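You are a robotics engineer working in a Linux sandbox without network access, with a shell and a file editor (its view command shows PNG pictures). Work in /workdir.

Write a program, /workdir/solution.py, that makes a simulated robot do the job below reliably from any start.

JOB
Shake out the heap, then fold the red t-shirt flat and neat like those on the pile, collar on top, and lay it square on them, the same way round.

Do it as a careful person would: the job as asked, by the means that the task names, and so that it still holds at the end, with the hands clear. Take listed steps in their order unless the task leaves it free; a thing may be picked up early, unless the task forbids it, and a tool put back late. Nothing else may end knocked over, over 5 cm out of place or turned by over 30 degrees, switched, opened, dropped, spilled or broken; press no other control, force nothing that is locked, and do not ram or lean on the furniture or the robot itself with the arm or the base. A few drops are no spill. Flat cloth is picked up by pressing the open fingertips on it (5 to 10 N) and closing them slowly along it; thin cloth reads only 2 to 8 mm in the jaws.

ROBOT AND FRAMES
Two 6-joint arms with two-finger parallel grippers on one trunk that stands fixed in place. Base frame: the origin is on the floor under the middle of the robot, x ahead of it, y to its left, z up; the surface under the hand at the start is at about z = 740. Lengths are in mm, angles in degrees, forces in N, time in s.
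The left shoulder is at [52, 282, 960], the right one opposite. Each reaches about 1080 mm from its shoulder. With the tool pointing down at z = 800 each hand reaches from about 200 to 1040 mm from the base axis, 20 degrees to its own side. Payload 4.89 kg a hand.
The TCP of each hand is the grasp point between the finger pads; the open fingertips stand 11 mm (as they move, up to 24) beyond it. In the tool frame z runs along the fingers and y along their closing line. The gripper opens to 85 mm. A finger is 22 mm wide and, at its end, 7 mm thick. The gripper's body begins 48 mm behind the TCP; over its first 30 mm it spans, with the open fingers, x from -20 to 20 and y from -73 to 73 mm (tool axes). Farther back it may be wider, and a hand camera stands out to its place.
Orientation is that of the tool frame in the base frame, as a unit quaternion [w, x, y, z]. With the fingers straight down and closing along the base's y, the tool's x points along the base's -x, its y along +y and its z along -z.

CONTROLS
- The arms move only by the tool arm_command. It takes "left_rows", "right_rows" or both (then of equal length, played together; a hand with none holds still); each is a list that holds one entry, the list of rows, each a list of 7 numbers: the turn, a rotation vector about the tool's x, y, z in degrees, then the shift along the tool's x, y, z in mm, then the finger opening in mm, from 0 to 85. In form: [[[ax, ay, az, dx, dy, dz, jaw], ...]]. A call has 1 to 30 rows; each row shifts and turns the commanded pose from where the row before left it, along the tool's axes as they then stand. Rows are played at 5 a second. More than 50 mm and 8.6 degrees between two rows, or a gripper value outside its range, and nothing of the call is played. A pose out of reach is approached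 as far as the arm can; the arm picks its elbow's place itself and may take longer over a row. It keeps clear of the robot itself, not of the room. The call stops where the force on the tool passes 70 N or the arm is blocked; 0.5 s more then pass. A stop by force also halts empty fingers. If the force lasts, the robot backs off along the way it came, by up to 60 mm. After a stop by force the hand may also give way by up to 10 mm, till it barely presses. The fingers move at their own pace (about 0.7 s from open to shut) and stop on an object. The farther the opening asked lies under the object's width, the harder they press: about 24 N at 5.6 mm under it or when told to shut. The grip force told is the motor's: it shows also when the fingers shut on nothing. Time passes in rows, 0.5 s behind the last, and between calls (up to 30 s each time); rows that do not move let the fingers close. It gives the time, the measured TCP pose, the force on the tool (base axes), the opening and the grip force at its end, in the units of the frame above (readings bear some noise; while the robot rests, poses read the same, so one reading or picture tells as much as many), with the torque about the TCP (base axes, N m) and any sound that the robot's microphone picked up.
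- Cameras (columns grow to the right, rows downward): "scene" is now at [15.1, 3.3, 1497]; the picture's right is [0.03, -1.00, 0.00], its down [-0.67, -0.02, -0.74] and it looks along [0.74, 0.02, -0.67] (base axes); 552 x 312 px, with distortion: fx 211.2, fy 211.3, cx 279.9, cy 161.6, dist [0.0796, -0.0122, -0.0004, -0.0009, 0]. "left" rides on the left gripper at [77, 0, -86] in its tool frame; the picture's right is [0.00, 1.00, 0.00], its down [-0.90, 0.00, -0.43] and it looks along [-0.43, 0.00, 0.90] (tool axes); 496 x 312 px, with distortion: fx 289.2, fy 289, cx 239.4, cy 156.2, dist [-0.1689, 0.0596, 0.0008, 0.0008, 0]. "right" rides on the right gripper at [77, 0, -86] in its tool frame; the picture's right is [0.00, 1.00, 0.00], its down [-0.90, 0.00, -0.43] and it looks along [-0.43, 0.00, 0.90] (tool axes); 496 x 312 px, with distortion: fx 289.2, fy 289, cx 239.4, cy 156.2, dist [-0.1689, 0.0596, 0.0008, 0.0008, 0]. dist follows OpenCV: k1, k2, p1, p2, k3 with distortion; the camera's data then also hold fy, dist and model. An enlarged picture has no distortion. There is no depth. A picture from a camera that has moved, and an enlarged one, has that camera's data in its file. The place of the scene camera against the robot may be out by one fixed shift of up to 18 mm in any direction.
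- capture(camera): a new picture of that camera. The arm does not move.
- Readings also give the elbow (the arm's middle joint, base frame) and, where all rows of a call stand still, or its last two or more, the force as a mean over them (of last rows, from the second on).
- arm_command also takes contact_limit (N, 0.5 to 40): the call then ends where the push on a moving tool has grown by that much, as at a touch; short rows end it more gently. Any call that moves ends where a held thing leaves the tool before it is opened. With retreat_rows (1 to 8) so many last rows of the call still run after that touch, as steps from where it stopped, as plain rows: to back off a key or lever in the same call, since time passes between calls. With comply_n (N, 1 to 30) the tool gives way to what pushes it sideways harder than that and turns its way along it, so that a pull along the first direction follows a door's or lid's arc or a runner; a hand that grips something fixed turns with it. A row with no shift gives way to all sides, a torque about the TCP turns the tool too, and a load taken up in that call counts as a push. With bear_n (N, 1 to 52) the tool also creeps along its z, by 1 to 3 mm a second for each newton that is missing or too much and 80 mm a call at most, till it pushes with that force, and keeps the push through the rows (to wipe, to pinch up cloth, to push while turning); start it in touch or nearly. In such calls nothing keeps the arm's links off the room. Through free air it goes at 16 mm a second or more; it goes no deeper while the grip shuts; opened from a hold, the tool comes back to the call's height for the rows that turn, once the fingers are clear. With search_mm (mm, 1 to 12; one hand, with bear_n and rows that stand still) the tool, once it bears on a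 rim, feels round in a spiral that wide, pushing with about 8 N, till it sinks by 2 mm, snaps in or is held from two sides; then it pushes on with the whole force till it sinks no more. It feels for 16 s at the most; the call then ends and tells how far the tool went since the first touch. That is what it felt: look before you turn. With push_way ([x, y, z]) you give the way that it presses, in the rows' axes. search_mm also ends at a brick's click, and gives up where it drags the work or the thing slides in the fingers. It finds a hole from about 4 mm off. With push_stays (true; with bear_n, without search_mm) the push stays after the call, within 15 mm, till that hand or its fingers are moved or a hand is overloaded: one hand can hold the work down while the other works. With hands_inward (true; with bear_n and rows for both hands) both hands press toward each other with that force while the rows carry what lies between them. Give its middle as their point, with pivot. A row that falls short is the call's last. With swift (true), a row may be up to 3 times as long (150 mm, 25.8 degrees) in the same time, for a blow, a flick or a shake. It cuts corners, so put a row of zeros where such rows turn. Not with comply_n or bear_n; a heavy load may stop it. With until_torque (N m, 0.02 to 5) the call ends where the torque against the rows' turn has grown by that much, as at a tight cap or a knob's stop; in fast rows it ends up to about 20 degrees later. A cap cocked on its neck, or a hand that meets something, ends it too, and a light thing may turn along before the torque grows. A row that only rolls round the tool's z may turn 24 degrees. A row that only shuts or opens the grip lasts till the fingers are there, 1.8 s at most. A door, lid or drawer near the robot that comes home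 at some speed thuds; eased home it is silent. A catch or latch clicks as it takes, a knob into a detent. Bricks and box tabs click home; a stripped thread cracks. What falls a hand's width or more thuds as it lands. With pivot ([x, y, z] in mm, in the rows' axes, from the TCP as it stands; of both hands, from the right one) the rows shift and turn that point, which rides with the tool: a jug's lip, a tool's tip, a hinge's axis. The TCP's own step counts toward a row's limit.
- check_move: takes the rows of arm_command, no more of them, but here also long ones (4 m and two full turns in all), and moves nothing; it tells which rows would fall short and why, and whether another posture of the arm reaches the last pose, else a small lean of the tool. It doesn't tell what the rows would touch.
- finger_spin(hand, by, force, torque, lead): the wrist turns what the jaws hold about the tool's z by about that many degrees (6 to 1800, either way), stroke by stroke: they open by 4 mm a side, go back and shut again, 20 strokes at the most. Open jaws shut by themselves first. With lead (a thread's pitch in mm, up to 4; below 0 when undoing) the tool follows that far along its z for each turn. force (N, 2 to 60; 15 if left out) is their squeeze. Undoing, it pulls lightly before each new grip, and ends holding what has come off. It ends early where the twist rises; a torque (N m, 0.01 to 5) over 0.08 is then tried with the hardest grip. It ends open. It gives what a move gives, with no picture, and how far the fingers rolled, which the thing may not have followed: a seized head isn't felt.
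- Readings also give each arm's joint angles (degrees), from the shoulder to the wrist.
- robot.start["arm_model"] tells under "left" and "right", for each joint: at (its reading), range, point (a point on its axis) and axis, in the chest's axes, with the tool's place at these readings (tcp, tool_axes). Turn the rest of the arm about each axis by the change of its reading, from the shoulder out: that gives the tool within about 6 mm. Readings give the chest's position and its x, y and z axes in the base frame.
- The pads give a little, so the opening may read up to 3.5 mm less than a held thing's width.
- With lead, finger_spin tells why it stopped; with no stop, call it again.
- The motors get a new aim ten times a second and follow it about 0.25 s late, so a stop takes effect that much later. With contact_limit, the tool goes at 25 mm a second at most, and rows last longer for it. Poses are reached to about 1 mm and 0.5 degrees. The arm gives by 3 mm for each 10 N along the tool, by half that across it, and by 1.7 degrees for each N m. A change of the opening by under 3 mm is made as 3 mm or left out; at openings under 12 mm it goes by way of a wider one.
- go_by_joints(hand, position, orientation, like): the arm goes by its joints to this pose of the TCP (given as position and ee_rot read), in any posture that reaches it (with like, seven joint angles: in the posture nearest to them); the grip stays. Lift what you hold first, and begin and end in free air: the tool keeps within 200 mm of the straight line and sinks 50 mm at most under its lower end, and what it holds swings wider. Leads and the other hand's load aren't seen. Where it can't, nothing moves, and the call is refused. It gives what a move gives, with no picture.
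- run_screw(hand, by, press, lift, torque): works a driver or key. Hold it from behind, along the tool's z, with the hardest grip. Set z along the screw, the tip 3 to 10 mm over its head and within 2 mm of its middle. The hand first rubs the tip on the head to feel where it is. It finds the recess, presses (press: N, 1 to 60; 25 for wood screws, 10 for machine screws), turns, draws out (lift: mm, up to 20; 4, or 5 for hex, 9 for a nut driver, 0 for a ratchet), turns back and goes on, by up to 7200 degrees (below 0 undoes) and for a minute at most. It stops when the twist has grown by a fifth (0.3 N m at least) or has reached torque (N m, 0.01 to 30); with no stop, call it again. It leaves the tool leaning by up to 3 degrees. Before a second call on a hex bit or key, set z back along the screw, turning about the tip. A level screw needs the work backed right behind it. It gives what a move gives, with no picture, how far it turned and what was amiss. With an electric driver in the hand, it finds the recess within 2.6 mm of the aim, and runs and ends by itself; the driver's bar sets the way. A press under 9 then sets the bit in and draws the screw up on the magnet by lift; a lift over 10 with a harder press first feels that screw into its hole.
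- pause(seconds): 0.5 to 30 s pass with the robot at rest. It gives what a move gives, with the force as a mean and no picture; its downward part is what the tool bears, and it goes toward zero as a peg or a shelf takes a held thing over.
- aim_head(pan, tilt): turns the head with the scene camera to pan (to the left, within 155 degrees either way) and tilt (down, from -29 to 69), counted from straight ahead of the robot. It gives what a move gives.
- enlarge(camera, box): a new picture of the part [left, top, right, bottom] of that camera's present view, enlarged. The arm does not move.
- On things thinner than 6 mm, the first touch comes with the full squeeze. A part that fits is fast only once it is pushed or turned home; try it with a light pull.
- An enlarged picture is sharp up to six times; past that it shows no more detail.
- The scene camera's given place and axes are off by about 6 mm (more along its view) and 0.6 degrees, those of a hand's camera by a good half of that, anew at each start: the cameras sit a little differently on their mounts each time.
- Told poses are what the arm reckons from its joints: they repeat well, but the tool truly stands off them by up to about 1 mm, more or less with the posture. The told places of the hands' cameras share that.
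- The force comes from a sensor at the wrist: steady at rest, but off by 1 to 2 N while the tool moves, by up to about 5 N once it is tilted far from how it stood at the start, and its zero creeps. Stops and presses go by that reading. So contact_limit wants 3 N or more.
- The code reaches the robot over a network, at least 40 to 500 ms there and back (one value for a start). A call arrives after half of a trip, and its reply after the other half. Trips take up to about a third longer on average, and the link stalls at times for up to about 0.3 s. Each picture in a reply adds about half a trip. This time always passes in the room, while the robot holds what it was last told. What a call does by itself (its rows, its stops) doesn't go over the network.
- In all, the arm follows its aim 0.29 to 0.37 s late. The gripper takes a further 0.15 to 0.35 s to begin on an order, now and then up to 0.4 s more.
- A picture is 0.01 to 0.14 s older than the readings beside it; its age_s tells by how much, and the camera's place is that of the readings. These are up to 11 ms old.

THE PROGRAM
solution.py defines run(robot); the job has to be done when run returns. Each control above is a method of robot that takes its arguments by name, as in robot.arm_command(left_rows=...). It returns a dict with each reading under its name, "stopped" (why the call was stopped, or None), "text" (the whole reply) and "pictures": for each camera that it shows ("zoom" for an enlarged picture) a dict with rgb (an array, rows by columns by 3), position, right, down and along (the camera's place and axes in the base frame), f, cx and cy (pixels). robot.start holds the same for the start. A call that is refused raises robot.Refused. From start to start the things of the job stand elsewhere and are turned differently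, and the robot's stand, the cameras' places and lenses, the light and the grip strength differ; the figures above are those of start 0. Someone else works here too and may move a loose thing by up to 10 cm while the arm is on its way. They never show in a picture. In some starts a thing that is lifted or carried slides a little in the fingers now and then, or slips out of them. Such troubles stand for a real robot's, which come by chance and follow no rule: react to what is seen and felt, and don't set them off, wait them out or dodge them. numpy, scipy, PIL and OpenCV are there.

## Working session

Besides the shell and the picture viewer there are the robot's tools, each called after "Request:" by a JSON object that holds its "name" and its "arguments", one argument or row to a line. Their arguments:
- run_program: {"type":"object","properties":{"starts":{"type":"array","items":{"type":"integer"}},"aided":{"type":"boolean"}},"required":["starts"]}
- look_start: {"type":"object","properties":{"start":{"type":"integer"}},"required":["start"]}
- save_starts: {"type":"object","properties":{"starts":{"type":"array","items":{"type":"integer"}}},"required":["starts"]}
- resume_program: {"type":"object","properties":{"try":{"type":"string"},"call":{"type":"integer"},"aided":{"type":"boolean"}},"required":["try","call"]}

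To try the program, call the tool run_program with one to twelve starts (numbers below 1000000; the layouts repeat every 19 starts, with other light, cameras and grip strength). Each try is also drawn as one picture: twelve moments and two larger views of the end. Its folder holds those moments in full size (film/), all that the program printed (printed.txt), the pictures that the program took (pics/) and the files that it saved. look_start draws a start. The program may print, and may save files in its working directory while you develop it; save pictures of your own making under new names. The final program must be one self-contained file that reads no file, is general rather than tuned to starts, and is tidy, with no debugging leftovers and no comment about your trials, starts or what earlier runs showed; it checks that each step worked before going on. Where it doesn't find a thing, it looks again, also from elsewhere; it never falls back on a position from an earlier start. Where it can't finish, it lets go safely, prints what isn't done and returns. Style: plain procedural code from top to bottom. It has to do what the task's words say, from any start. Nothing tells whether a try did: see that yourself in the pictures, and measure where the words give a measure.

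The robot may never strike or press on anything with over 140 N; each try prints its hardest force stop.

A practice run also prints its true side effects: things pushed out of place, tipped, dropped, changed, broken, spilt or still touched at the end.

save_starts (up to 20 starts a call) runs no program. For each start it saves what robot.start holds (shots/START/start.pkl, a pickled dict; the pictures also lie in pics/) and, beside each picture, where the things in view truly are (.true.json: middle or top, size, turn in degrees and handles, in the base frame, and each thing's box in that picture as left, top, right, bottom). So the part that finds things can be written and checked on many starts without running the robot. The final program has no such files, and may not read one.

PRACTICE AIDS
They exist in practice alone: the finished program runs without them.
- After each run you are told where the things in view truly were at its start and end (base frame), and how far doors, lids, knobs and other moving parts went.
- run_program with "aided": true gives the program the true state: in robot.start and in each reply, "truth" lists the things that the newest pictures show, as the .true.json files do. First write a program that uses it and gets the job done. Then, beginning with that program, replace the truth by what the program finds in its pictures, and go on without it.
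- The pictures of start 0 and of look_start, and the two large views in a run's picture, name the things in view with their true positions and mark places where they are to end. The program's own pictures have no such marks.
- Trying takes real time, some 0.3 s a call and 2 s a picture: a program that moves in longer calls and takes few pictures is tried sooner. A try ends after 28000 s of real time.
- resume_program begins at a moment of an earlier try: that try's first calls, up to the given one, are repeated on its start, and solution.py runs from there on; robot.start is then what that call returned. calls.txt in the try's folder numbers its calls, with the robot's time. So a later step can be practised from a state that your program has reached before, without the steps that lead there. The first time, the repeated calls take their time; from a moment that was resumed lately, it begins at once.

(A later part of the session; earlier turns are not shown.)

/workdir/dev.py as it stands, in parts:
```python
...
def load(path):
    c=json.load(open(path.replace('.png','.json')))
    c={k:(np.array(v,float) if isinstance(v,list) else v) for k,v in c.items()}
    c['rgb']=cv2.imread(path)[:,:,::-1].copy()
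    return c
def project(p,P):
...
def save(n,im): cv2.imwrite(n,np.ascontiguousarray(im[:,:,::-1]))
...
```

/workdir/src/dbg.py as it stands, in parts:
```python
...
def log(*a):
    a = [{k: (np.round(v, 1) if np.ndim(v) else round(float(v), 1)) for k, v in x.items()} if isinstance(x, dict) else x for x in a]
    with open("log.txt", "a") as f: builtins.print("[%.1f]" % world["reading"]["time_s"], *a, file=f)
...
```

```bash
cd /workdir && cat src/c_unfold.py
```

```text
# ---------------------------------------------------------------- taking and letting go

def spot(at, across=0.0, slack=90, jaw=40.0, height=5.0, closing=2, settling=3):
    """Where to pinch, the way along which the jaws close, and by how much that way may differ."""
    return dict(at=np.asarray(at, float), across=across, slack=slack, jaw=jaw, height=height,
                closing=closing, settling=settling)


def pinch_pose(hand, where, other=None):
    """The most upright pose in reach that has both fingertips on the cloth, and how awkward it is."""
    turn, flip, lean = (a.ravel() for a in np.meshgrid(
        np.arange(-where["slack"], where["slack"] + 1, 15), (-90, 90), np.arange(-36, 37, 6)))
    yaw = wrap(where["across"] + turn + flip)
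    sunk = np.interp(where["jaw"], [20, 40, 60, 85], [0, 2, 5.6, 13])
    poses = np.zeros((len(yaw), 7))
    poses[:, :2] = where["at"] + (unit(yaw) * sunk * np.sin(np.radians(lean))).T
    poses[:, 2] = where["height"] + 11 * np.abs(np.sin(np.radians(lean))) - sunk * np.cos(np.radians(lean))
    poses[:, 3], poses[:, 4:6], poses[:, 6] = yaw, (unit(yaw) * lean).T, where["jaw"]
    bad = trouble(hand, poses, other) + 0.3 * trouble(hand, poses + [0, 0, 80, 0, 0, 0, 0])
    cost = bad + (lean / 20) ** 2 + ((yaw + 40 * SIDE[hand]) / 70) ** 2 + (turn / (where["slack"] + 1)) ** 4
    return poses[cost.argmin()], cost.min()


def shift_between(before, now, where):
    """How far the cloth round this place lies, in the new picture, from where the old one showed it."""
    old = red(top_view(before, patch(where["at"], 0, 90, 90), where["height"]))[23:-23, 23:-23]
    view = top_view(now, patch(where["at"], 0, 74, 74), where["height"])
    new = red(view)
    clear = new | blue(view) | (view[..., 0] > 4.4)
    wrong = (cv2.matchTemplate(np.float32(new), np.float32(~old), cv2.TM_CCORR)
             + cv2.matchTemplate(np.float32(clear & ~new), np.float32(old), cv2.TM_CCORR)) / old.size
    shifts = patch(np.zeros(2), 0, 30, 30)
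    best = np.unravel_index((wrong + 0.02 * (length(shifts) / 15) ** 2).argmin(), wrong.shape)
    log("  shift", shifts[best], round(float(wrong[best]), 3))  #D
    if wrong[best] > 0.2 or length(shifts[best]) > 27:
        raise Setback("the shirt has moved")
    return shifts[best]


def pinch(picture, spots):
    """Goes over the spots, looks again from there, presses the open fingertips on and closes them."""
    poses = {}
    for hand in sorted(spots, reverse=True):
        poses[hand] = pinch_pose(hand, spots[hand], poses.get("right"))[0]
    lowered, over = {}, {}
    for hand, pose in poses.items():
        now = pose_of(hand)
        lowered[hand] = dict(at=[min(now[0], 190), (now[1] + pose[1]) / 2, min(now[2], 240)], yaw=(now[3] + pose[3]) / 2)
        over[hand] = dict(at=pose[:3] + 80 * UP, yaw=pose[3], lean=pose[4:6], jaw=85)
    move(lowered, over, step=85)
    tag("hover")  #D
    for hand, where in spots.items():
        poses[hand][:2] += shift_between(picture, take_picture(hand), where)
    move({hand: dict(at=pose[:3] + 25 * UP, lean=pose[4:6], jaw=pose[6]) for hand, pose in poses.items()},
         {hand: dict(at=pose[:3]) for hand, pose in poses.items()})
    settling, closing = (max(where[rows] for where in spots.values()) for rows in ("settling", "closing"))
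    move(dict(each(spots), rows=settling), dict(each(spots, jaw=0), rows=closing), bear_n=7)
    tell("pinched")  #D
    check_hold(spots)


def check_hold(hands):
    for hand in hands:
        if gap(hand) < 0.7:
            raise Setback("the %s hand holds no cloth" % hand)


def let_go(ways, jaw=40):
    """Opens the hands and draws each off the cloth along its way, then up."""
    tell("laid")  #D
    move(each(ways, jaw=jaw), {hand: dict(by=[*(22 * way), 14]) for hand, way in ways.items()},
         {hand: dict(by=[*(10 * way), 60]) for hand, way in ways.items()})


def attempt(*legs):
    try:
        move(*legs)
    except Setback as setback:
        log("  attempt", setback)  #D
        return False
    return True


def recover():
    """Lowers whatever is still held onto the table, lets go and lifts the hands off it."""
    poses = {hand: pose_of(hand) for hand in HANDS}
    holding = [hand for hand in HANDS if poses[hand][6] < 10 and gap(hand) > 0.7]
    if any(poses[hand][2] > 100 for hand in holding):
        shift = np.clip([200, -250] - np.mean([poses[hand][:2] for hand in holding], 0), -600, 600)
        attempt(each(holding, by=shift), {hand: dict(at=[*(poses[hand][:2] + shift), 40], lean=[0, 0]) for hand in holding})
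    for hand in HANDS:
        if poses[hand][6] < 80:
            attempt({hand: dict(jaw=60)})
        if pose_of(hand)[2] < 120:
            attempt({hand: dict(by=[0, 20 * SIDE[hand], 100])})


# ---------------------------------------------------------------- shaking out

# The shirt's upper edge: distances from its middle, and depths below the collar's points.
NECKLINE = ([0, 18, 40, 47, 56, 90], [8, 7, 0, 0, 8, 21])


def near_pile(points):
    along, side = into(world["pile"], points)
    return (np.abs(along) < 145) & (np.abs(side) < 125)


def tip_spot(shirt, tip):
    """A spot a little inside a tip of the outline, with room for both fingertips on the cloth."""
    points = TABLE_GRID[shirt]
    inward = points[length(points - tip) < 50].mean(0) - tip
    room = CELL * cv2.distanceTransform(shirt.astype(np.uint8), cv2.DIST_L2, 5)[shirt]
    away = length(points - tip - 20 * inward / length(inward))
    at = np.clip(points[(away + 10 * (14 - room).clip(0)).argmin()], [14, -1100], [560, -14])
    return spot(at, height=PACKET_TOP, settling=20) if near_pile(at) else spot(at)


def bounce(hands):
    move(each(hands, by=[0, 0, 60]), each(hands, by=[0, 0, -95]), each(hands, by=[0, 0, 95]),
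         each(hands, by=[0, 0, -60]), dict(each(hands), rows=1), step=140)
    check_hold(hands)


def draw_out(picture, shirt, way):
    """The right hand takes the tip that points this way, shakes the shirt and draws it out across the table."""
    if near_pile(TABLE_GRID[shirt]).mean() > 0.5:
        shirt = largest(red(top_view(picture, TABLE_GRID, PACKET_TOP)))
    outline = outline_of(shirt)
    pinch(picture, {"right": tip_spot(shirt, outline[(outline @ unit(way)).argmax()])})
    x, y = pose_of("right")[:2]
    move({"right": dict(by=[0, 0, 40]), "step": 48}, {"right": dict(at=[min(x, 210), y, 190], yaw=20, lean=[0, 0])},
         right_to([150, min(y, -300)], 500), right_to([150, -300], 540), step=70)
    bounce(["right"])
    tell("hung")  #D
    move({"right": dict(at=[70, -460, 510])}, dict(each(["right"]), rows=2), {"right": dict(at=[280, -55, 15], lean=[0, 0])})
    check_hold(["right"])
    let_go({"right": unit(60)})


def hang_and_lay(drop, finish, heading, widest, ease):
    """Hangs the shirt between the hands, shakes it and lays it down toward the robot; the hands end round finish."""
    line = (pose_of("left") - pose_of("right"))[:2]
    yaws = {hand: np.clip(pose_of(hand)[3] + heading + 90 - bearing(line), -125, 125) for hand in HANDS}

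    def abreast(middle, z, span, lean=0):
        return {hand: dict(at=[*(middle + SIDE[hand] * span / 2 * unit(heading + 90)), z], yaw=yaws[hand],
                           lean=lean * unit(heading)) for hand in HANDS}

    span, middle = min(length(line), widest) - 10, np.array([160.0, finish[1]])
    move(dict(each(HANDS, by=[0, 0, 45]), step=48), abreast(middle, 200, span, 15), abreast(middle, drop + 55, span, 25), step=70)
    check_hold(HANDS)
    tell("up")  #D
    move(dict(abreast(middle, drop + 55, widest + 10, 25), step=6), contact_limit=3.5)
    tell("taut")  #D
    span = length((pose_of("left") - pose_of("right"))[:2]) - 10
    lean = 25 + (drop - 250) / 3
    move(abreast(middle, drop + 55, span, 25))
    bounce(HANDS)
    tell("shaken")  #D
    move(abreast(middle + [130, 15], drop + 25, span, 0.8 * lean), abreast(finish + (drop + 12) * unit(heading), drop + 25, span, lean),
         dict(each(HANDS), rows=3), abreast(finish + (drop - 130) * unit(heading), drop - 120, span, lean - 10),
         abreast(finish + 70 * unit(heading), 65, span, 30), dict(abreast(finish, 16, span - ease, 25), step=30))
    check_hold(HANDS)
    let_go({hand: unit(heading + 180) for hand in HANDS})


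def hang_by_tips(picture, shirt, tips):
    tips = sorted(tips, key=lambda tip: -tip[1])
    pinch(picture, {hand: tip_spot(shirt, tip) for hand, tip in zip(HANDS, tips)})
    hang_and_lay(315, np.array([75.0, -250.0]), 0, 460, 40)


def find_hem(outline):
    """The end of the outline that is straight, with parallel sides a body's width apart, or None."""
    best, least = None, 24
    for heading in range(-180, 180, 3):
        along, side = outline @ unit(heading), outline @ unit(heading + 90)
        depth = along.max() - along
        bands = [side[np.abs(depth - middle) < 12] for middle in range(36, 150, 22)]
        if min(map(len, bands)) < 2:
            continue
        left, right = np.array([band.max() for band in bands]), np.array([band.min() for band in bands])
        if not 250 < left[0] - right[0] < 340:
            continue
        hem = np.array([depth[np.abs(side - middle) < 8].min() for middle in np.linspace(left[0] - 28, right[0] + 28, 9)])
        fault = hem.mean() + left.std() + right.std()
        if fault < least:
            corners = [(along.max() - hem[k]) * unit(heading) + edge[0] * unit(heading + 90) for k, edge in ((0, left), (-1, right))]
            best, least = dict(heading=heading, corners=corners, length=np.ptp(along), width=left[0] - right[0], fault=fault), fault
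    return best


def hang_by_hem(picture, hem):
    corners = sorted(hem["corners"], key=lambda corner: -corner[1])
    spots = {}
    for hand, corner, other in zip(HANDS, corners, corners[::-1]):
        inward = 16 * (other - corner) / length(other - corner) - 13 * unit(hem["heading"])
        spots[hand] = spot(corner + inward, hem["heading"], slack=0, jaw=30, closing=1)
    pinch(picture, spots)
    hang_and_lay(425, np.array([72.0, -264.0]), 10, 305, 0)


def find_collar(outline, heading):
    """The middle between the collar's points, and how badly neck and shoulders fit their shape there."""
    along, side = outline @ unit(heading), outline @ unit(heading + 90)
    columns = np.arange(side.min(), side.max(), CELL)
    top = np.where(np.abs(side - columns[:, None]) <= CELL, along, along.min()).max(1)
    offsets = np.arange(-72, 73, 4)
    levels = np.interp(columns[:, None] + offsets, columns, top) + np.interp(np.abs(offsets), *NECKLINE)
    slopes, heights = np.polyfit(offsets, levels.T, 1)
    misfits = np.abs(levels - heights[:, None] - slopes[:, None] * offsets).mean(1)
    best = (misfits + 8 * np.abs(slopes) + 0.1 * (along.max() - heights)).argmin()
    return heights[best] * unit(heading) + columns[best] * unit(heading + 90), misfits[best]


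def spread_frame(outline, hem):
    """The frame at the collar of a shirt that lies spread out with its hem toward the robot, or None."""
    if not hem or abs(hem["heading"]) < 145:
        return None
    collar, misfit = find_collar(outline, hem["heading"] + 180)
    way = collar - np.mean(hem["corners"], 0)
    frame = dict(middle=collar, heading=bearing(way))
    along, side = into(frame, outline)
    shoulders = min((side * sign)[along > -90].max() for sign in (1, -1))
    skew = abs(wrap(frame["heading"] - hem["heading"] - 180))
    log("  spread", collar, "misfit %.1f length %.0f skew %.1f shoulders %.0f width %.0f" % (misfit, length(way), skew, shoulders, hem["width"]))  #D
    return frame if misfit < 3.5 and 412 < length(way) < 470 and skew < 8 and shoulders > 115 else None


def front_seam(picture, frame, z):
    """How far aside the deep arc of the collar's front seam lies, or None where only the back shows."""
    u, v = project(picture, out_of(frame, -40, 0), z)
    half = 100 * picture["f"] / length(picture["position"] - [*frame["middle"], z])
    box = np.clip([u - half, v - half * 0.7, u + half, v + half * 0.7], 0, np.tile(picture["rgb"].shape[1::-1], 2) - 1)
    tag("zoom")  #D
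    shade = top_view(take_picture("right", box), patch(frame["middle"], frame["heading"], 100, 80, 1.0), z).mean(-1)
    pickle.dump((frame, z, shade), open("shade%d.pkl" % DEV["n"], "wb"))  #D
    dark = cv2.GaussianBlur(shade, (0, 0), 3.0) - cv2.GaussianBlur(shade, (0, 0), 0.9)
    offsets = np.arange(-30, 31, 2)
    depth, aside, bend = (a.reshape(-1, 1) for a in np.meshgrid(
        np.arange(42, 92), np.arange(-40, 41, 2), np.arange(0.006, 0.025, 0.003)))
    scores = dark[np.rint(100 - depth + bend * offsets ** 2).astype(int), 80 + aside + offsets].clip(-0.04, 0.04).mean(1)
    log("  seam", round(float(scores.max()), 3), "depth", depth[scores.argmax(), 0], "aside", aside[scores.argmax(), 0])  #D
    return aside[scores.argmax(), 0] if scores.max() > 0.018 else None


def shake_out(way):
    """Regrips the shirt from tip to tip until it lies flat on its front, collar away from the robot."""
    hung, setbacks = False, 0
    for _ in range(14):
        try:
            tag("over")  #D
            picture, shirt = find_shirt()
            outline = outline_of(shirt)
            hem = find_hem(outline)
            frame = spread_frame(outline, hem)
            apart = length(outline[::3, None] - outline[::3])
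            ends = outline[::3][list(np.unravel_index(apart.argmax(), apart.shape))]
            tell("look"); log("last", "tips" if hung else None, "area", shirt.sum() * 4, "long", apart.max().round(), "hem", hem and (hem["heading"], round(hem["length"]), round(hem["width"]), round(hem["fault"], 1)))  #D
            was_hung, hung = hung, False
            if frame and front_seam(picture, frame, 3) is None:
                return picture, outline, frame
            if frame or setbacks > 1 or outline[:, 1].min() < -560:
                draw_out(picture, shirt, way + 100 * setbacks)
            elif hem and (abs(hem["heading"]) < 60 or abs(hem["heading"]) > 145):
                hang_by_hem(picture, hem)
            elif was_hung:
                far, *held = outline[(outline @ unit(np.array([0, 120, -120]))).argmax(0)]
                hang_by_tips(picture, shirt, [far, max(held, key=lambda end: length(end - far))])
                hung = True
            elif apart.max() > 405 and abs(ends[0, 1] - ends[1, 1]) > 220:
                hang_by_tips(picture, shirt, ends)
                hung = True
            else:
                draw_out(picture, shirt, way + 100 * setbacks)
            setbacks, way = 0, -150
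        except Setback as setback:
            log("SETBACK", setback)  #D
            setbacks += 1
            recover()
    raise Setback("the shirt couldn't be laid out flat")
```

```bash
cd /workdir && cat src/d_fold.py; cat src/dbg.py; cat build.py
```

```text
# ---------------------------------------------------------------- folding

def fold_over(shifts, lean):
    """Carries what each hand holds in an arc, by its shift, and lets go there."""
    starts = {hand: pose_of(hand) for hand in shifts}
    legs = []
    for angle in np.radians((40, 75, 110, 145, 180)):
        leg, part = {}, (1 - np.cos(angle)) / 2
        for hand, shift in shifts.items():
            height = 6 + 12 * part + 0.4 * length(shift) * np.sin(angle)
            leg[hand] = dict(at=[*(starts[hand][:2] + part * shift), height],
                             lean=starts[hand][4:6] * (1 - part) - lean * part * shift / length(shift))
        legs.append(leg)
    move(*legs, step=35)
    check_hold(shifts)
    let_go({hand: shift / length(shift) for hand, shift in shifts.items()}, 30)


def try_pinch(picture, spots):
    try:
        pinch(picture, spots)
    except Setback as setback:
        log("SETBACK", setback)  #D
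        recover()
        return False
    return True


def look_again(frame):
    """Picture and outline of the partly folded shirt, and its frame as the collar now lies."""
    picture, shirt = look_at_table()
    outline = outline_of(shirt)
    collar, misfit = find_collar(outline, frame["heading"])
    log("  collar moved", collar - frame["middle"], round(misfit, 1))  #D
    if length(collar - frame["middle"]) > 40:
        raise Setback("the shirt has moved")
    if misfit > 2.2:
        return picture, outline, frame
    return picture, outline, dict(middle=collar, heading=bearing(collar - out_of(frame, -430, 0)))


def fold_sides(picture, outline, frame, width):
    """Folds the hem's corners and then the sleeves onto the back, until a strip of this width is left."""
    for part, sign in (("hem", -1), ("hem", 1), ("sleeve", -1), ("sleeve", 1)):
        for tries in range(4):
            along, out = into(frame, outline)
            out = out * sign
            near = along < along.min() + 45 if part == "hem" else along > -215
            if out[near].max() < width / 2 + 33:
                break
            if tries == 3:
                raise Setback("the %s couldn't be folded in" % part)
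            if part == "hem":
                v = along[np.where(out > 0, out - along, -1e9).argmax()] + 16
                u = out[np.abs(along - v - 2) < 10].max() - 8
            else:
                k = np.where(along > -170, out + 0.25 * along, -1e9).argmax()
                v, u = along[k] - 8, out[k] - 10
            while out_of(frame, v, sign * u)[1] > -20:
                u -= 2
            where = spot(out_of(frame, v, sign * u), frame["heading"] + 90, *((0, 30) if part == "hem" else (30, 36)))
            forward, mirrored = (0, width - 4 - u) if part == "hem" else (15, width - u)
            hand = min(HANDS, key=lambda hand: pinch_pose(hand, where)[1] + 2 * (hand == "left"))
            log("  fold", part, sign, hand, round(u), round(v))  #D
            if try_pinch(picture, {hand: where}):
                fold_over({hand: out_of(frame, v + forward, sign * mirrored) - where["at"]}, 20)
            tag("side")  #D
            picture, outline, frame = look_again(frame)
    return picture, outline, frame


def edges_at(frame, outline, places):
    """How far the outline reaches to the left and to the right at these places along the frame."""
    along, side = into(frame, outline)
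    bands = [side[np.abs(along - place) < 8] for place in places]
    if min(map(len, bands)) < 2:
        raise Setback("the shirt is too short")
    return np.array([[band.max(), -band.min()] for band in bands])


def fold_half(picture, outline, frame):
    """Both hands lay the hem onto the shoulders; gives the picture and the outline of the packet."""
    for _ in range(3):
        edges = edges_at(frame, outline, np.arange(-45, -400, -50))
        tell("strip"); log("  edges", edges.T.round().tolist())  #D
        along, side = into(frame, outline)
        spots, shifts = {}, {}
        for hand, edge in zip(HANDS, edges[-1]):
            v = along[np.abs(side * SIDE[hand] - edge + 26) < 10].min() + 9
            spots[hand] = spot(out_of(frame, v, SIDE[hand] * (edge - 26)), frame["heading"], 0, 40, 9)
            shifts[hand] = (-v - 32) * unit(frame["heading"])
            log("  half", hand, round(edge), round(v))  #D
        if try_pinch(picture, spots):
            fold_over(shifts, 10)
        tag("half")  #D
        picture = look_at_table()[0]
        outline = outline_of(largest(red(top_view(picture, TABLE_GRID, PACKET))))
        if into(frame, outline)[0].min() > -280:
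            return picture, outline
    raise Setback("the shirt couldn't be folded in half")


def fold_spot(packet, outline, aside):
    """A spot on the packet's fold, this far to the left of its middle."""
    along, side = into(packet, outline)
    at = out_of(packet, along[np.abs(side - aside) < 12].min() + 6, aside)
    return spot(at, packet["heading"], slack=0, jaw=56, height=PACKET - 2, closing=3, settling=5)


def turn_over(picture, outline, heading):
    """Both hands lift the packet by its fold and lay it face up; gives its middle and heading there."""
    packet = rectangle_of(outline, heading)
    tell("halved"); log("  packet", packet)  #D
    pinch(picture, {hand: fold_spot(packet, outline, SIDE[hand] * (packet["width"] / 2 - 26)) for hand in HANDS})
    starts = {hand: pose_of(hand) for hand in HANDS}
    middle, span = (starts["left"] + starts["right"])[:2] / 2, length((starts["left"] - starts["right"])[:2]) + 4

    def abreast(at, ahead, z, way):
        return {hand: dict(at=[*(at + ahead * unit(way) + SIDE[hand] * span / 2 * unit(way + 90)), z],
                           yaw=starts[hand][3] + way - heading, lean=-SIDE[hand] * 12 * unit(way + 90)) for hand in HANDS}

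    heading, way, end = packet["heading"], -35, np.array([330.0, -245.0])
    move(*[abreast(middle, ahead, z, heading) for ahead, z in ((10, 60), (0, 150), (-30, 235))],
         *[abreast(end, ahead, z, way) for ahead, z in ((-270, 235), (-250, 195), (-160, 160), (-80, 105), (-25, 50), (0, 20))],
         step=35)
    check_hold(HANDS)
    let_go({hand: unit(way) for hand in HANDS}, 50)
    return end - 105 * unit(way), way + 180


# ---------------------------------------------------------------- onto the pile

def tow_onto(pile, picture, outline, packet):
    """Tows the packet by its fold round behind the pile and onto it. It would collapse if it hung from one hand."""
    pinch(picture, {"right": fold_spot(packet, outline, 0)})
    start, first, ahead = pose_of("right"), wrap(packet["heading"] + 180), unit(pile["heading"])
    low, high, lean, shift = TOW  #D
    reach, radius = 92, 85
    trailing, pivot = start[:2] - (reach + 40) * unit(first), out_of(pile, 95, radius + shift)
    pivot[0] = min(pivot[0], 420)
    straight = bearing(pivot - trailing) + np.degrees(np.arcsin(radius / length(pivot - trailing)))

    def towing(place, way, z):
        return right_to(place + reach * unit(way), z, yaw=start[3] + way - first, lean=-lean * unit(way))

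    move(right_to(start[:2], 50), towing(trailing + 40 * unit(first), (first + straight) / 2, low),
         towing(trailing + 120 * unit(straight), straight, low),
         towing(pivot + radius * unit(straight + 90) - 90 * unit(straight), straight, low),
         *[towing(pivot + radius * unit(way + 90), way, high) for way in np.linspace(straight, pile["heading"] - 180, 7)], step=35)
    check_hold(["right"])
    tag("tow"); take_picture("right")  #D
    end = 18 - packet["length"] / 2
    for last in range(40, 0, -4):
        if not trouble("right", changed(pose_of("right"), at=[*out_of(pile, end - 10, 0), 75], lean=last * ahead)[None]):
            break
    move(right_to(out_of(pile, end + 50, shift), high - 25), right_to(out_of(pile, end + 15, 0), 95, lean=0.8 * last * ahead),
         right_to(out_of(pile, end, 0), 70, lean=last * ahead), step=25)
    check_hold(["right"])
    tell("laid")  #D
    move({"right": dict(jaw=55)}, {"right": dict(by=[*(-22 * ahead), 14], lean=0.85 * last * ahead)},
         {"right": dict(by=[*(-10 * ahead), 60], lean=0.4 * last * ahead)})


def check_on_pile(pile):
    tag("end")  #D
    picture, outline = survey(red, pile["middle"], PACKET_TOP)
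    edges = edges_at(pile, outline, np.linspace(pile["length"] / 2 - 48, 35 - pile["length"] / 2, 3)) - pile["width"] / 2
    along = into(pile, outline)[0]
    ends = np.array([along.max(), -along.min()]) - pile["length"] / 2
    tell("end"); log("  on pile", edges.round().tolist(), ends.round())  #D
    front_seam(picture, dict(middle=out_of(pile, pile["length"] / 2 + 20, 0), heading=pile["heading"]), PACKET_TOP)


def finish(picture, outline, heading, pile):
    place, heading = turn_over(picture, outline, heading)
    move({"left": left_aside()}, step=85)
    tag("pile")  #D
    world["pile"] = pile = measure_pile(pile["middle"])
    log("pile", pile)  #D
    tag("packet")  #D
    picture, outline = survey(red, place, PACKET)
    packet = rectangle_of(outline, heading)
    log("  turned", packet)  #D
    tow_onto(pile, picture, outline, packet)
    check_on_pile(pile)
    log("DONE")  #D
    side_view(pile)  #D


def run(robot):
    world.update(robot=robot, reading=robot.start, jaw={hand: 85.0 for hand in HANDS})
    try:
        tag("table")  #D
        find_table()
        tag("pile")  #D
        world["pile"] = measure_pile(find_pile())
        log("first", world["pile"])  #D
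        picture, outline, frame = fold_sides(*shake_out(-150), world["pile"]["width"])
        finish(*fold_half(picture, outline, frame), frame["heading"], world["pile"])
    except Setback as setback:
        log("GAVE UP", setback)  #D
        recover()

import os, pickle, time, builtins
START = int(os.getcwd().split("start")[-1].split("_")[0]) if "start" in os.getcwd() else -1
np.set_printoptions(suppress=True, precision=1, linewidth=200)
TOW = [(105, 132, -10, 12), (90, 118, 5, 12)][START % 2]
DEV = {"n": 0, "t0": time.time(), "tag": "x"}
def log(*a):
    a = [{k: (np.round(v, 1) if np.ndim(v) else round(float(v), 1)) for k, v in x.items()} if isinstance(x, dict) else x for x in a]
    with open("log.txt", "a") as f: builtins.print("[%.1f]" % world["reading"]["time_s"], *a, file=f)
def note(r):
    DEV["calls"] = DEV.get("calls", 0) + 1
    if r.get("stopped"): log("stopped:", r["stopped"])
    for l in r["text"].split("\n"):
        if "leant" in l or "short" in l or "sound" in l or "heard" in l: log("  !!", l[:200])
    if "truth" in r: DEV["truth"] = r["truth"]
def tight(hand, path, bad):
    if bad[1:].max() > 4: log("  tight", hand, round(bad[1:].max()), path[1 + bad[1:].argmax()].round())
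def seen(reply, picture):
    DEV["calls"] = DEV.get("calls", 0) + 1
    if "truth" in reply: DEV["truth"] = reply["truth"]
    DEV["n"] += 1
    t = [x for x in DEV.get("truth", []) if x["name"].startswith("red")]
    pickle.dump(dict(picture, truth=t[0] if t else None, corner=world["corner"], time=world["reading"]["time_s"], poses={h: pose_of(h) for h in HANDS}), open("k%02d_%s.pkl" % (DEV["n"], DEV["tag"]), "wb"))
def tag(name): DEV["tag"] = name
def tell(name):
    r = world["reading"]
    log(name, "call", DEV.get("calls"), "real %.0f" % (time.time() - DEV["t0"]), *["%s %s F%s gap %.1f" % (h[0], pose_of(h)[:6].round().astype(int), np.array(r[h + "_force"]), gap(h)) for h in HANDS])
    t = [x for x in DEV.get("truth", []) if x["name"].startswith("red")]
    if t and "own_corners" in t[0]: log("      T", (np.array(t[0]["own_corners"] + [t[0]["neck"]]) - world["corner"]).astype(int).tolist(), t[0].get("lies_open"), t[0]["top_z"] - 740)

    t = [x for x in DEV.get("truth", []) if "blue" in x["name"]]
    if t and name == "end": log("      B", {k: v for k, v in t[0].items() if k not in ("name", "box")}.__repr__())

def side_view(pile):
    attempt({"right": dict(at=[120, pile["middle"][1] - 330, 250], yaw=0, lean=[0, 0])})
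    for way in (-90,):
        m = pile["middle"]
        if attempt({"right": dict(at=[m[0], m[1] + 250, 110], yaw=-90, lean=[0, -35])}):
            tag("low"); take_picture("right")
    return
    c = world["corner"]; m = np.r_[pile["middle"], 60] + c - [15, 0, 1497]
    world["robot"].aim_head(pan=float(bearing(m)), tilt=float(np.degrees(np.arctan2(-m[2], length(m[:2])))))
    tag("scene"); take_picture("scene", [276 - 46, 156 - 30, 276 + 46, 156 + 30])
import sys,re
# build.py part... -> solution.py ; with "final" first, strips the lines marked #D and leaves the hooks out
args=sys.argv[1:]; final=args[0]=='final'
parts=['a_motion','b_vision']+([] if final else ['dbg'])+args[final:]
s=''.join(open(f'src/{p}.py').read() for p in parts)
if final: s=''.join(l for l in s.splitlines(True) if not l.rstrip().endswith('#D'))
open('solution.py','w').write(s)
compile(s,'solution.py','exec')
```

```bash
cd /workdir && cat ks.py; cat endv.py; cat lg.sh; cat exp.sh; cat ev.sh; cat src/e_exp.py; ls runs | tail -20; ls runs/025_start54; ./lg.sh 025 "packet|turned|on pile|edges|half "
```

```text
import sys,glob,os,pickle
from dev import *
# ks.py run starts names cols width [o|x0,x1,y0,y1[,z]]   (table frame)
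run,starts,pat,cols,w=sys.argv[1:6]; w=int(w)
ims=[]
ss=starts.split(',') if starts!='all' else sorted({d.split('start')[1].split('_')[0] for d in glob.glob(f'runs/{run}*')},key=int)
for s in ss:
    fs=[]
    for q in pat.split(','): fs+=glob.glob(f'runs/{run}*_start{s}/k*{q}.pkl')+glob.glob(f'runs/{run}*_start{s}_*/k*{q}.pkl')
    for f in sorted(set(fs)):
        p=pickle.load(open(f,'rb')); im=p['rgb']
        if p['down'][2]>0.2 or p['down'][0]>0.5: im=im[::-1,::-1].copy()
        if len(sys.argv)>6:
            b=[int(x) for x in sys.argv[6].split(',')] if ',' in sys.argv[6] else (-30,600,-580,50)
            im=top(p,b[0],b[1],b[2],b[3],b[4] if len(b)>4 else 3,(b[3]-b[2])/w)
        im=cv2.resize(im,(w,int(im.shape[0]*w/im.shape[1])),interpolation=cv2.INTER_AREA if w<im.shape[1] else cv2.INTER_CUBIC)
        cv2.putText(im,s+' '+os.path.basename(f)[:-4],(3,14),0,0.5,(0,0,0),3); cv2.putText(im,s+' '+os.path.basename(f)[:-4],(3,14),0,0.5,(0,255,255),1); ims.append(im)
save('v/a.png',sheet(ims,int(cols)))
import sys,glob,os,pickle,re
from dev import *
# endv.py run idx[,idx] cols [starts]: pictures on the pile, in the pile's frame
run,idx,cols=sys.argv[1:4]; ims=[]; S=float(os.environ.get('S',1.0))
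T=float(os.environ.get('T',150)); only=sys.argv[4].split(',') if len(sys.argv)>4 else None
def unit(a): return np.array([np.cos(np.radians(a)),np.sin(np.radians(a))])
for d in sorted(glob.glob(f'runs/{run}*'),key=lambda d:int(d.split('start')[1].split('_')[0])):
    if only and d.split('start')[1].split('_')[0] not in only: continue
    fs=sorted(glob.glob(f'{d}/k*_end.pkl'),key=lambda f:int(os.path.basename(f)[1:].split('_')[0]))
    ls=[l for l in open(d+'/log.txt') if "pile {" in l]
    if not ls: continue
    q=eval(ls[-1].split('pile')[1],dict(array=np.array,np=np)); mid,h,L,W=q['middle'],q['heading'],q['length'],q['width']
    ps=[(f,pickle.load(open(f,'rb'))) for f in fs]
    ps=[(f,p) for f,p in ps if 'dist' in p]
    done=set()
    for i in map(int,idx.split(',')):
        if not -len(ps)<=i<len(ps) or i%len(ps) in done: continue
        done.add(i%len(ps))
        f,p=ps[i]
        a,b=np.meshgrid(np.arange(T,-150,-S),np.arange(130,-130,-S),indexing='ij')
        P=mid+a[...,None]*unit(h)+b[...,None]*unit(h+90)
        uv=np.nan_to_num(project(p,np.concatenate([P,np.full(a.shape+(1,),66.)],-1)),nan=-10).astype(np.float32)
        im=cv2.remap(p['rgb'],uv[...,0],uv[...,1],cv2.INTER_CUBIC)
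        cv2.rectangle(im,(int((130-W/2)/S),int((T-L/2)/S)),(int((130+W/2)/S),int((T+L/2)/S)),(0,255,0),1)
        t=d.split('start')[1]+' '+os.path.basename(f)[:-4]
        cv2.putText(im,t,(3,14),0,0.5,(0,0,0),3); cv2.putText(im,t,(3,14),0,0.5,(0,255,255),1); ims.append(im)
save(os.environ.get('O','v/a.png'),sheet(ims,int(cols)))
#!/bin/bash
# lg.sh run pattern
for d in $(ls -d runs/$1* | sort -t t -k3 -n); do echo "== $d"; grep -E "$2" $d/log.txt | sed -e 's/call.*real [0-9]*//' -e 's/F\[[^]]*\]//g' | cut -c1-190; done
#!/bin/bash
python build.py c_unfold d_fold e_exp && printf '\nVARIANT = "%s"\n' "$1" >> solution.py
#!/bin/bash
# ev.sh run start : log + side views + rectified end views
grep -v '  T ' runs/$1_start$2/log.txt | sed 's/l \[.*gap 8[45].. r/r/' | cut -c1-190; grep '  T ' runs/$1_start$2/log.txt | tail -1; python ks.py $1 $2 _packet,_tow,_scene 5 330; mv v/a.png v/b.png; S=0.75 python endv.py $1 0,1,2,3 4; python -c "
from dev import *
a,b=cv2.imread('v/b.png'),cv2.imread('v/a.png')
w=max(a.shape[1],b.shape[1])
cv2.imwrite('v/a.png',np.vstack([np.pad(i,((0,0),(0,w-i.shape[1]),(0,0))) for i in (a,b)]))"


def resume(robot, corner):
    corner = np.array(corner, float)
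    chest = (np.array([-200, -520, 0]) - corner, np.array([120, 520, 950]) - corner, 0)
    world.update(robot=robot, reading=robot.start, corner=corner, boxes=ROOM + [chest],
                 jaw={h: 85.0 if robot.start[h + "_finger_gap"] > 12 else 0.0 for h in HANDS})


def snap(at, half=230):
    tag("s")
    p = DEV["leftpic"]
    uv = project(p, np.array(at[:2], float), at[2]); r = half * p["f"] / length(np.array(at) - p["position"])
    take_picture("left", np.clip([uv[0] - r, uv[1] - r * .75, uv[0] + r, uv[1] + r * .75], 0, [495, 311, 495, 311]))


def watch():
    move({"left": dict(at=[200, 60, 200], yaw=-90, lean=[0, -50])}, step=80)
    tag("w"); DEV["leftpic"] = take_picture("left")


def run(robot):
    global TOW
    TOW = tuple(map(float, VARIANT.split()))
    resume(robot, [350, -116, 740])
    pile = dict(middle=np.array([260.0, -719.0]), heading=-4.0, length=213.4, width=170.6)
    tag("half"); picture = take_picture("right")
    outline = outline_of(largest(red(top_view(picture, TABLE_GRID, PACKET))))
    finish(picture, outline, 13.0, pile)
019_start66
019_start69
019_start85
020_start49
021_start49
022_start49
023_start49
024_start49
025_start104
025_start20
025_start22
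025_start23
025_start37
025_start46
025_start50
025_start51
025_start54
025_start57
025_start63
025_start68
calls.txt
film
film.png
k01_table.pkl
k02_pile.pkl
k03_pile.pkl
k04_pile.pkl
k05_over.pkl
k06_hover.pkl
k07_over.pkl
k08_hover.pkl
k09_hover.pkl
k10_over.pkl
k11_hover.pkl
k12_hover.pkl
k13_over.pkl
k14_hover.pkl
k15_hover.pkl
k16_over.pkl
k17_zoom.pkl
k18_hover.pkl
k19_side.pkl
k20_hover.pkl
k21_side.pkl
k22_hover.pkl
k23_side.pkl
k24_hover.pkl
k25_side.pkl
k26_hover.pkl
k27_hover.pkl
k28_half.pkl
k29_hover.pkl
k30_hover.pkl
k31_pile.pkl
k32_pile.pkl
k33_packet.pkl
k34_packet.pkl
k35_hover.pkl
k36_tow.pkl
k37_end.pkl
k38_end.pkl
k39_zoom.pkl
k40_low.pkl
log.txt
pics
printed.txt
shade17.pkl
shade39.pkl
solution.py
== runs/025_start20
[208.1]   edges [[84.0, 89.0, 90.0, 92.0, 93.0, 93.0, 89.0, 84.0], [78.0, 88.0, 90.0, 91.0, 91.0, 90.0, 84.0, 78.0]]
[208.1]   half left 84 -421
[208.1]   half right 78 -425
[231.8]   packet {'middle': array([ 344.5, -216.3]), 'length': 210.0, 'heading': 7.5, 'width': 170.0}
[272.3]   turned {'middle': array([ 253.8, -193.4]), 'length': 225.6, 'heading': 143.7, 'width': 174.9}
[302.0]   on pile [[12.0, 9.0], [4.0, 9.0], [2.0, 0.0]] [4. 9.]
== runs/025_start22
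[230.6]   edges [[81.0, 94.0, 98.0, 101.0, 101.0, 97.0, 91.0, 84.0], [86.0, 92.0, 91.0, 91.0, 91.0, 93.0, 89.0, 85.0]]
[230.6]   half left 84 -431
[230.6]   half right 85 -427
[257.7]   packet {'middle': array([ 356.2, -207.4]), 'length': 222.1, 'heading': 10.4, 'width': 177.7}
== runs/025_start23
[162.3]   edges [[82.0, 81.0, 82.0, 85.0, 86.0, 89.0, 86.0, 79.0], [86.0, 90.0, 90.0, 91.0, 93.0, 93.0, 91.0, 89.0]]
[162.3]   half left 79 -435
[162.3]   half right 89 -437
[186.9]   packet {'middle': array([ 362.7, -203.6]), 'length': 219.2, 'heading': 13.7, 'width': 176.2}
[222.9]   turned {'middle': array([ 260.8, -193.2]), 'length': 230.8, 'heading': 145.5, 'width': 180.2}
[252.1]   on pile [[-4.0, 13.0], [-1.0, 8.0], [-1.0, -5.0]] [7. 8.]
== runs/025_start37
[172.0]   edges [[84.0, 90.0, 92.0, 92.0, 93.0, 94.0, 88.0, 83.0], [81.0, 84.0, 82.0, 81.0, 81.0, 85.0, 86.0, 86.0]]
[172.0]   half left 83 -420
[172.0]   half right 86 -419
[195.3]   packet {'middle': array([ 334.2, -213.6]), 'length': 210.1, 'heading': 8.8, 'width': 172.8}
[231.2]   turned {'middle': array([ 258.8, -185.3]), 'length': 234.6, 'heading': 143.0, 'width': 173.5}
[262.5]   on pile [[4.0, -8.0], [3.0, -2.0], [-13.0, -9.0]] [13.  9.]
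== runs/025_start46
[216.8]   edges [[77.0, 78.0, 86.0, 90.0, 91.0, 88.0, 82.0, 75.0], [90.0, 95.0, 95.0, 98.0, 99.0, 97.0, 93.0, 88.0]]
[216.8]   half left 75 -425
[216.8]   half right 88 -425
[240.8]   packet {'middle': array([ 346.7, -214.7]), 'length': 209.0, 'heading': 9.9, 'width': 173.9}
[275.9]   turned {'middle': array([ 264. , -198.7]), 'length': 226.1, 'heading': 146.5, 'width': 183.1}
[307.5]   on pile [[7.0, 3.0], [5.0, -1.0], [10.0, -6.0]] [16.  2.]
== runs/025_start50
[207.7]   edges [[83.0, 90.0, 92.0, 94.0, 95.0, 95.0, 88.0, 82.0], [80.0, 84.0, 85.0, 84.0, 87.0, 93.0, 91.0, 86.0]]
[207.7]   half left 82 -418
[207.7]   half right 86 -418
[230.6]   packet {'middle': array([ 332.6, -210.7]), 'length': 217.4, 'heading': 9.2, 'width': 177.1}
[264.4]   turned {'middle': array([ 256.6, -192.8]), 'length': 236.9, 'heading': 147.1, 'width': 181.6}
[300.4]   on pile [[-4.0, 12.0], [-2.0, 12.0], [-0.0, 4.0]] [13. 10.]
== runs/025_start51
[207.4]   edges [[78.0, 90.0, 93.0, 93.0, 93.0, 93.0, 89.0, 86.0], [75.0, 90.0, 90.0, 92.0, 92.0, 92.0, 92.0, 84.0]]
[207.4]   half left 86 -427
[207.4]   half right 84 -431
[229.7]   packet {'middle': array([ 343.1, -214.4]), 'length': 209.8, 'heading': 12.7, 'width': 176.1}
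[263.1]   turned {'middle': array([ 257.4, -192.5]), 'length': 234.4, 'heading': 147.8, 'width': 190.6}
[292.6]   on pile [[-2.0, 12.0], [-1.0, 8.0], [1.0, 5.0]] [15.  7.]
== runs/025_start54
[183.9]   edges [[77.0, 78.0, 84.0, 85.0, 84.0, 83.0, 80.0, 73.0], [88.0, 93.0, 92.0, 96.0, 97.0, 98.0, 100.0, 97.0]]
[183.9]   half left 73 -429
[183.9]   half right 97 -432
[206.2]   packet {'middle': array([ 367.3, -213.1]), 'length': 234.5, 'heading': 13.0, 'width': 173.8}
[238.7]   turned {'middle': array([ 259.4, -199.6]), 'length': 216.8, 'heading': 151.2, 'width': 178.6}
[273.1]   on pile [[-11.0, 19.0], [-6.0, 14.0], [-3.0, 3.0]] [17.  5.]
== runs/025_start57
[150.9]   edges [[75.0, 77.0, 80.0, 84.0, 88.0, 89.0, 88.0, 82.0], [86.0, 89.0, 90.0, 91.0, 92.0, 90.0, 91.0, 90.0]]
[150.9]   half left 82 -421
[150.9]   half right 90 -421
[173.9]   packet {'middle': array([ 343.4, -210.2]), 'length': 214.5, 'heading': 12.4, 'width': 180.5}
[209.0]   turned {'middle': array([ 251.2, -190.3]), 'length': 239.0, 'heading': 144.7, 'width': 184.2}
[237.9]   on pile [[17.0, 9.0], [7.0, 2.0], [4.0, -0.0]] [9. 9.]
== runs/025_start63
[200.4]   edges [[83.0, 83.0, 87.0, 88.0, 86.0, 85.0, 85.0, 83.0], [86.0, 90.0, 92.0, 97.0, 98.0, 97.0, 92.0, 87.0]]
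[200.4]   half left 83 -431
[200.4]   half right 87 -432
[224.8]   packet {'middle': array([ 331. , -201.8]), 'length': 223.1, 'heading': -7.6, 'width': 194.9}
[261.1]   turned {'middle': array([ 244.9, -226.3]), 'length': 275.7, 'heading': 170.9, 'width': 175.1}
[294.3]   on pile [[101.0, -94.0], [33.0, -21.0], [-9.0, 17.0]] [30. 34.]
== runs/025_start68
[210.0]   edges [[79.0, 85.0, 88.0, 89.0, 88.0, 85.0, 82.0, 77.0], [79.0, 85.0, 86.0, 85.0, 84.0, 87.0, 89.0, 86.0]]
[210.0]   half left 77 -421
[210.0]   half right 86 -419
[233.9]   packet {'middle': array([ 340.1, -221. ]), 'length': 207.7, 'heading': 10.3, 'width': 170.4}
[270.7]   turned {'middle': array([ 254.2, -196.3]), 'length': 232.0, 'heading': 147.3, 'width': 179.1}
[304.8]   on pile [[-8.0, 32.0], [-8.0, 18.0], [3.0, 3.0]] [18.  7.]
== runs/025_start104
[197.4]   edges [[78.0, 80.0, 85.0, 87.0, 89.0, 89.0, 88.0, 81.0], [91.0, 100.0, 102.0, 99.0, 94.0, 88.0, 90.0, 89.0]]
[197.4]   half left 81 -437
[197.4]   half right 89 -434
[224.0]   packet {'middle': array([ 350.5, -209. ]), 'length': 211.5, 'heading': 13.0, 'width': 177.6}
[266.2]   turned {'middle': array([ 262.7, -194.1]), 'length': 229.2, 'heading': 142.4, 'width': 195.5}
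[302.3]   on pile [[-5.0, 39.0], [-3.0, 31.0], [4.0, 11.0]] [ 2. 19.]
```

```bash
cd /workdir && python - <<'E'
import sys,glob,os,pickle
from dev import *
def unit(a): return np.array([np.cos(np.radians(a)),np.sin(np.radians(a))])
def rect(p,mid,h,z,L=160,W=130,S=1.0):
    a,b=np.meshgrid(np.arange(L,-L,-S),np.arange(W,-W,-S),indexing='ij')
    P=mid+a[...,None]*unit(h)+b[...,None]*unit(h+90)
    uv=np.nan_to_num(project(p,np.concatenate([P,np.full(a.shape+(1,),float(z))],-1)),nan=-10).astype(np.float32)
    return cv2.remap(p['rgb'],uv[...,0],uv[...,1],cv2.INTER_CUBIC)
ims=[]
for s in (54,68,104,57,20,63):
    d=f'runs/025_start{s}'
    L=open(d+'/log.txt').read().split('\n')
    ev=lambda k:eval([l for l in L if k+' {' in l][-1].split(k)[1],dict(array=np.array,np=np))
    fs=sorted(glob.glob(d+'/k*.pkl'))
    P=lambda t,i=-1:pickle.load(open([f for f in fs if f.endswith(t+'.pkl')][i],'rb'))
    q=ev('packet'); t=ev('turned'); pl=ev('pile')
    ims.append([rect(P('_half'),q['middle'],q['heading'],20),rect(P('_packet',0),t['middle'],t['heading'],20),rect(P('_end',0),pl['middle'],pl['heading'],66)])
save('v/a.png',np.hstack([np.vstack(c) for c in ims]))
E
```

```text
(no output)
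```

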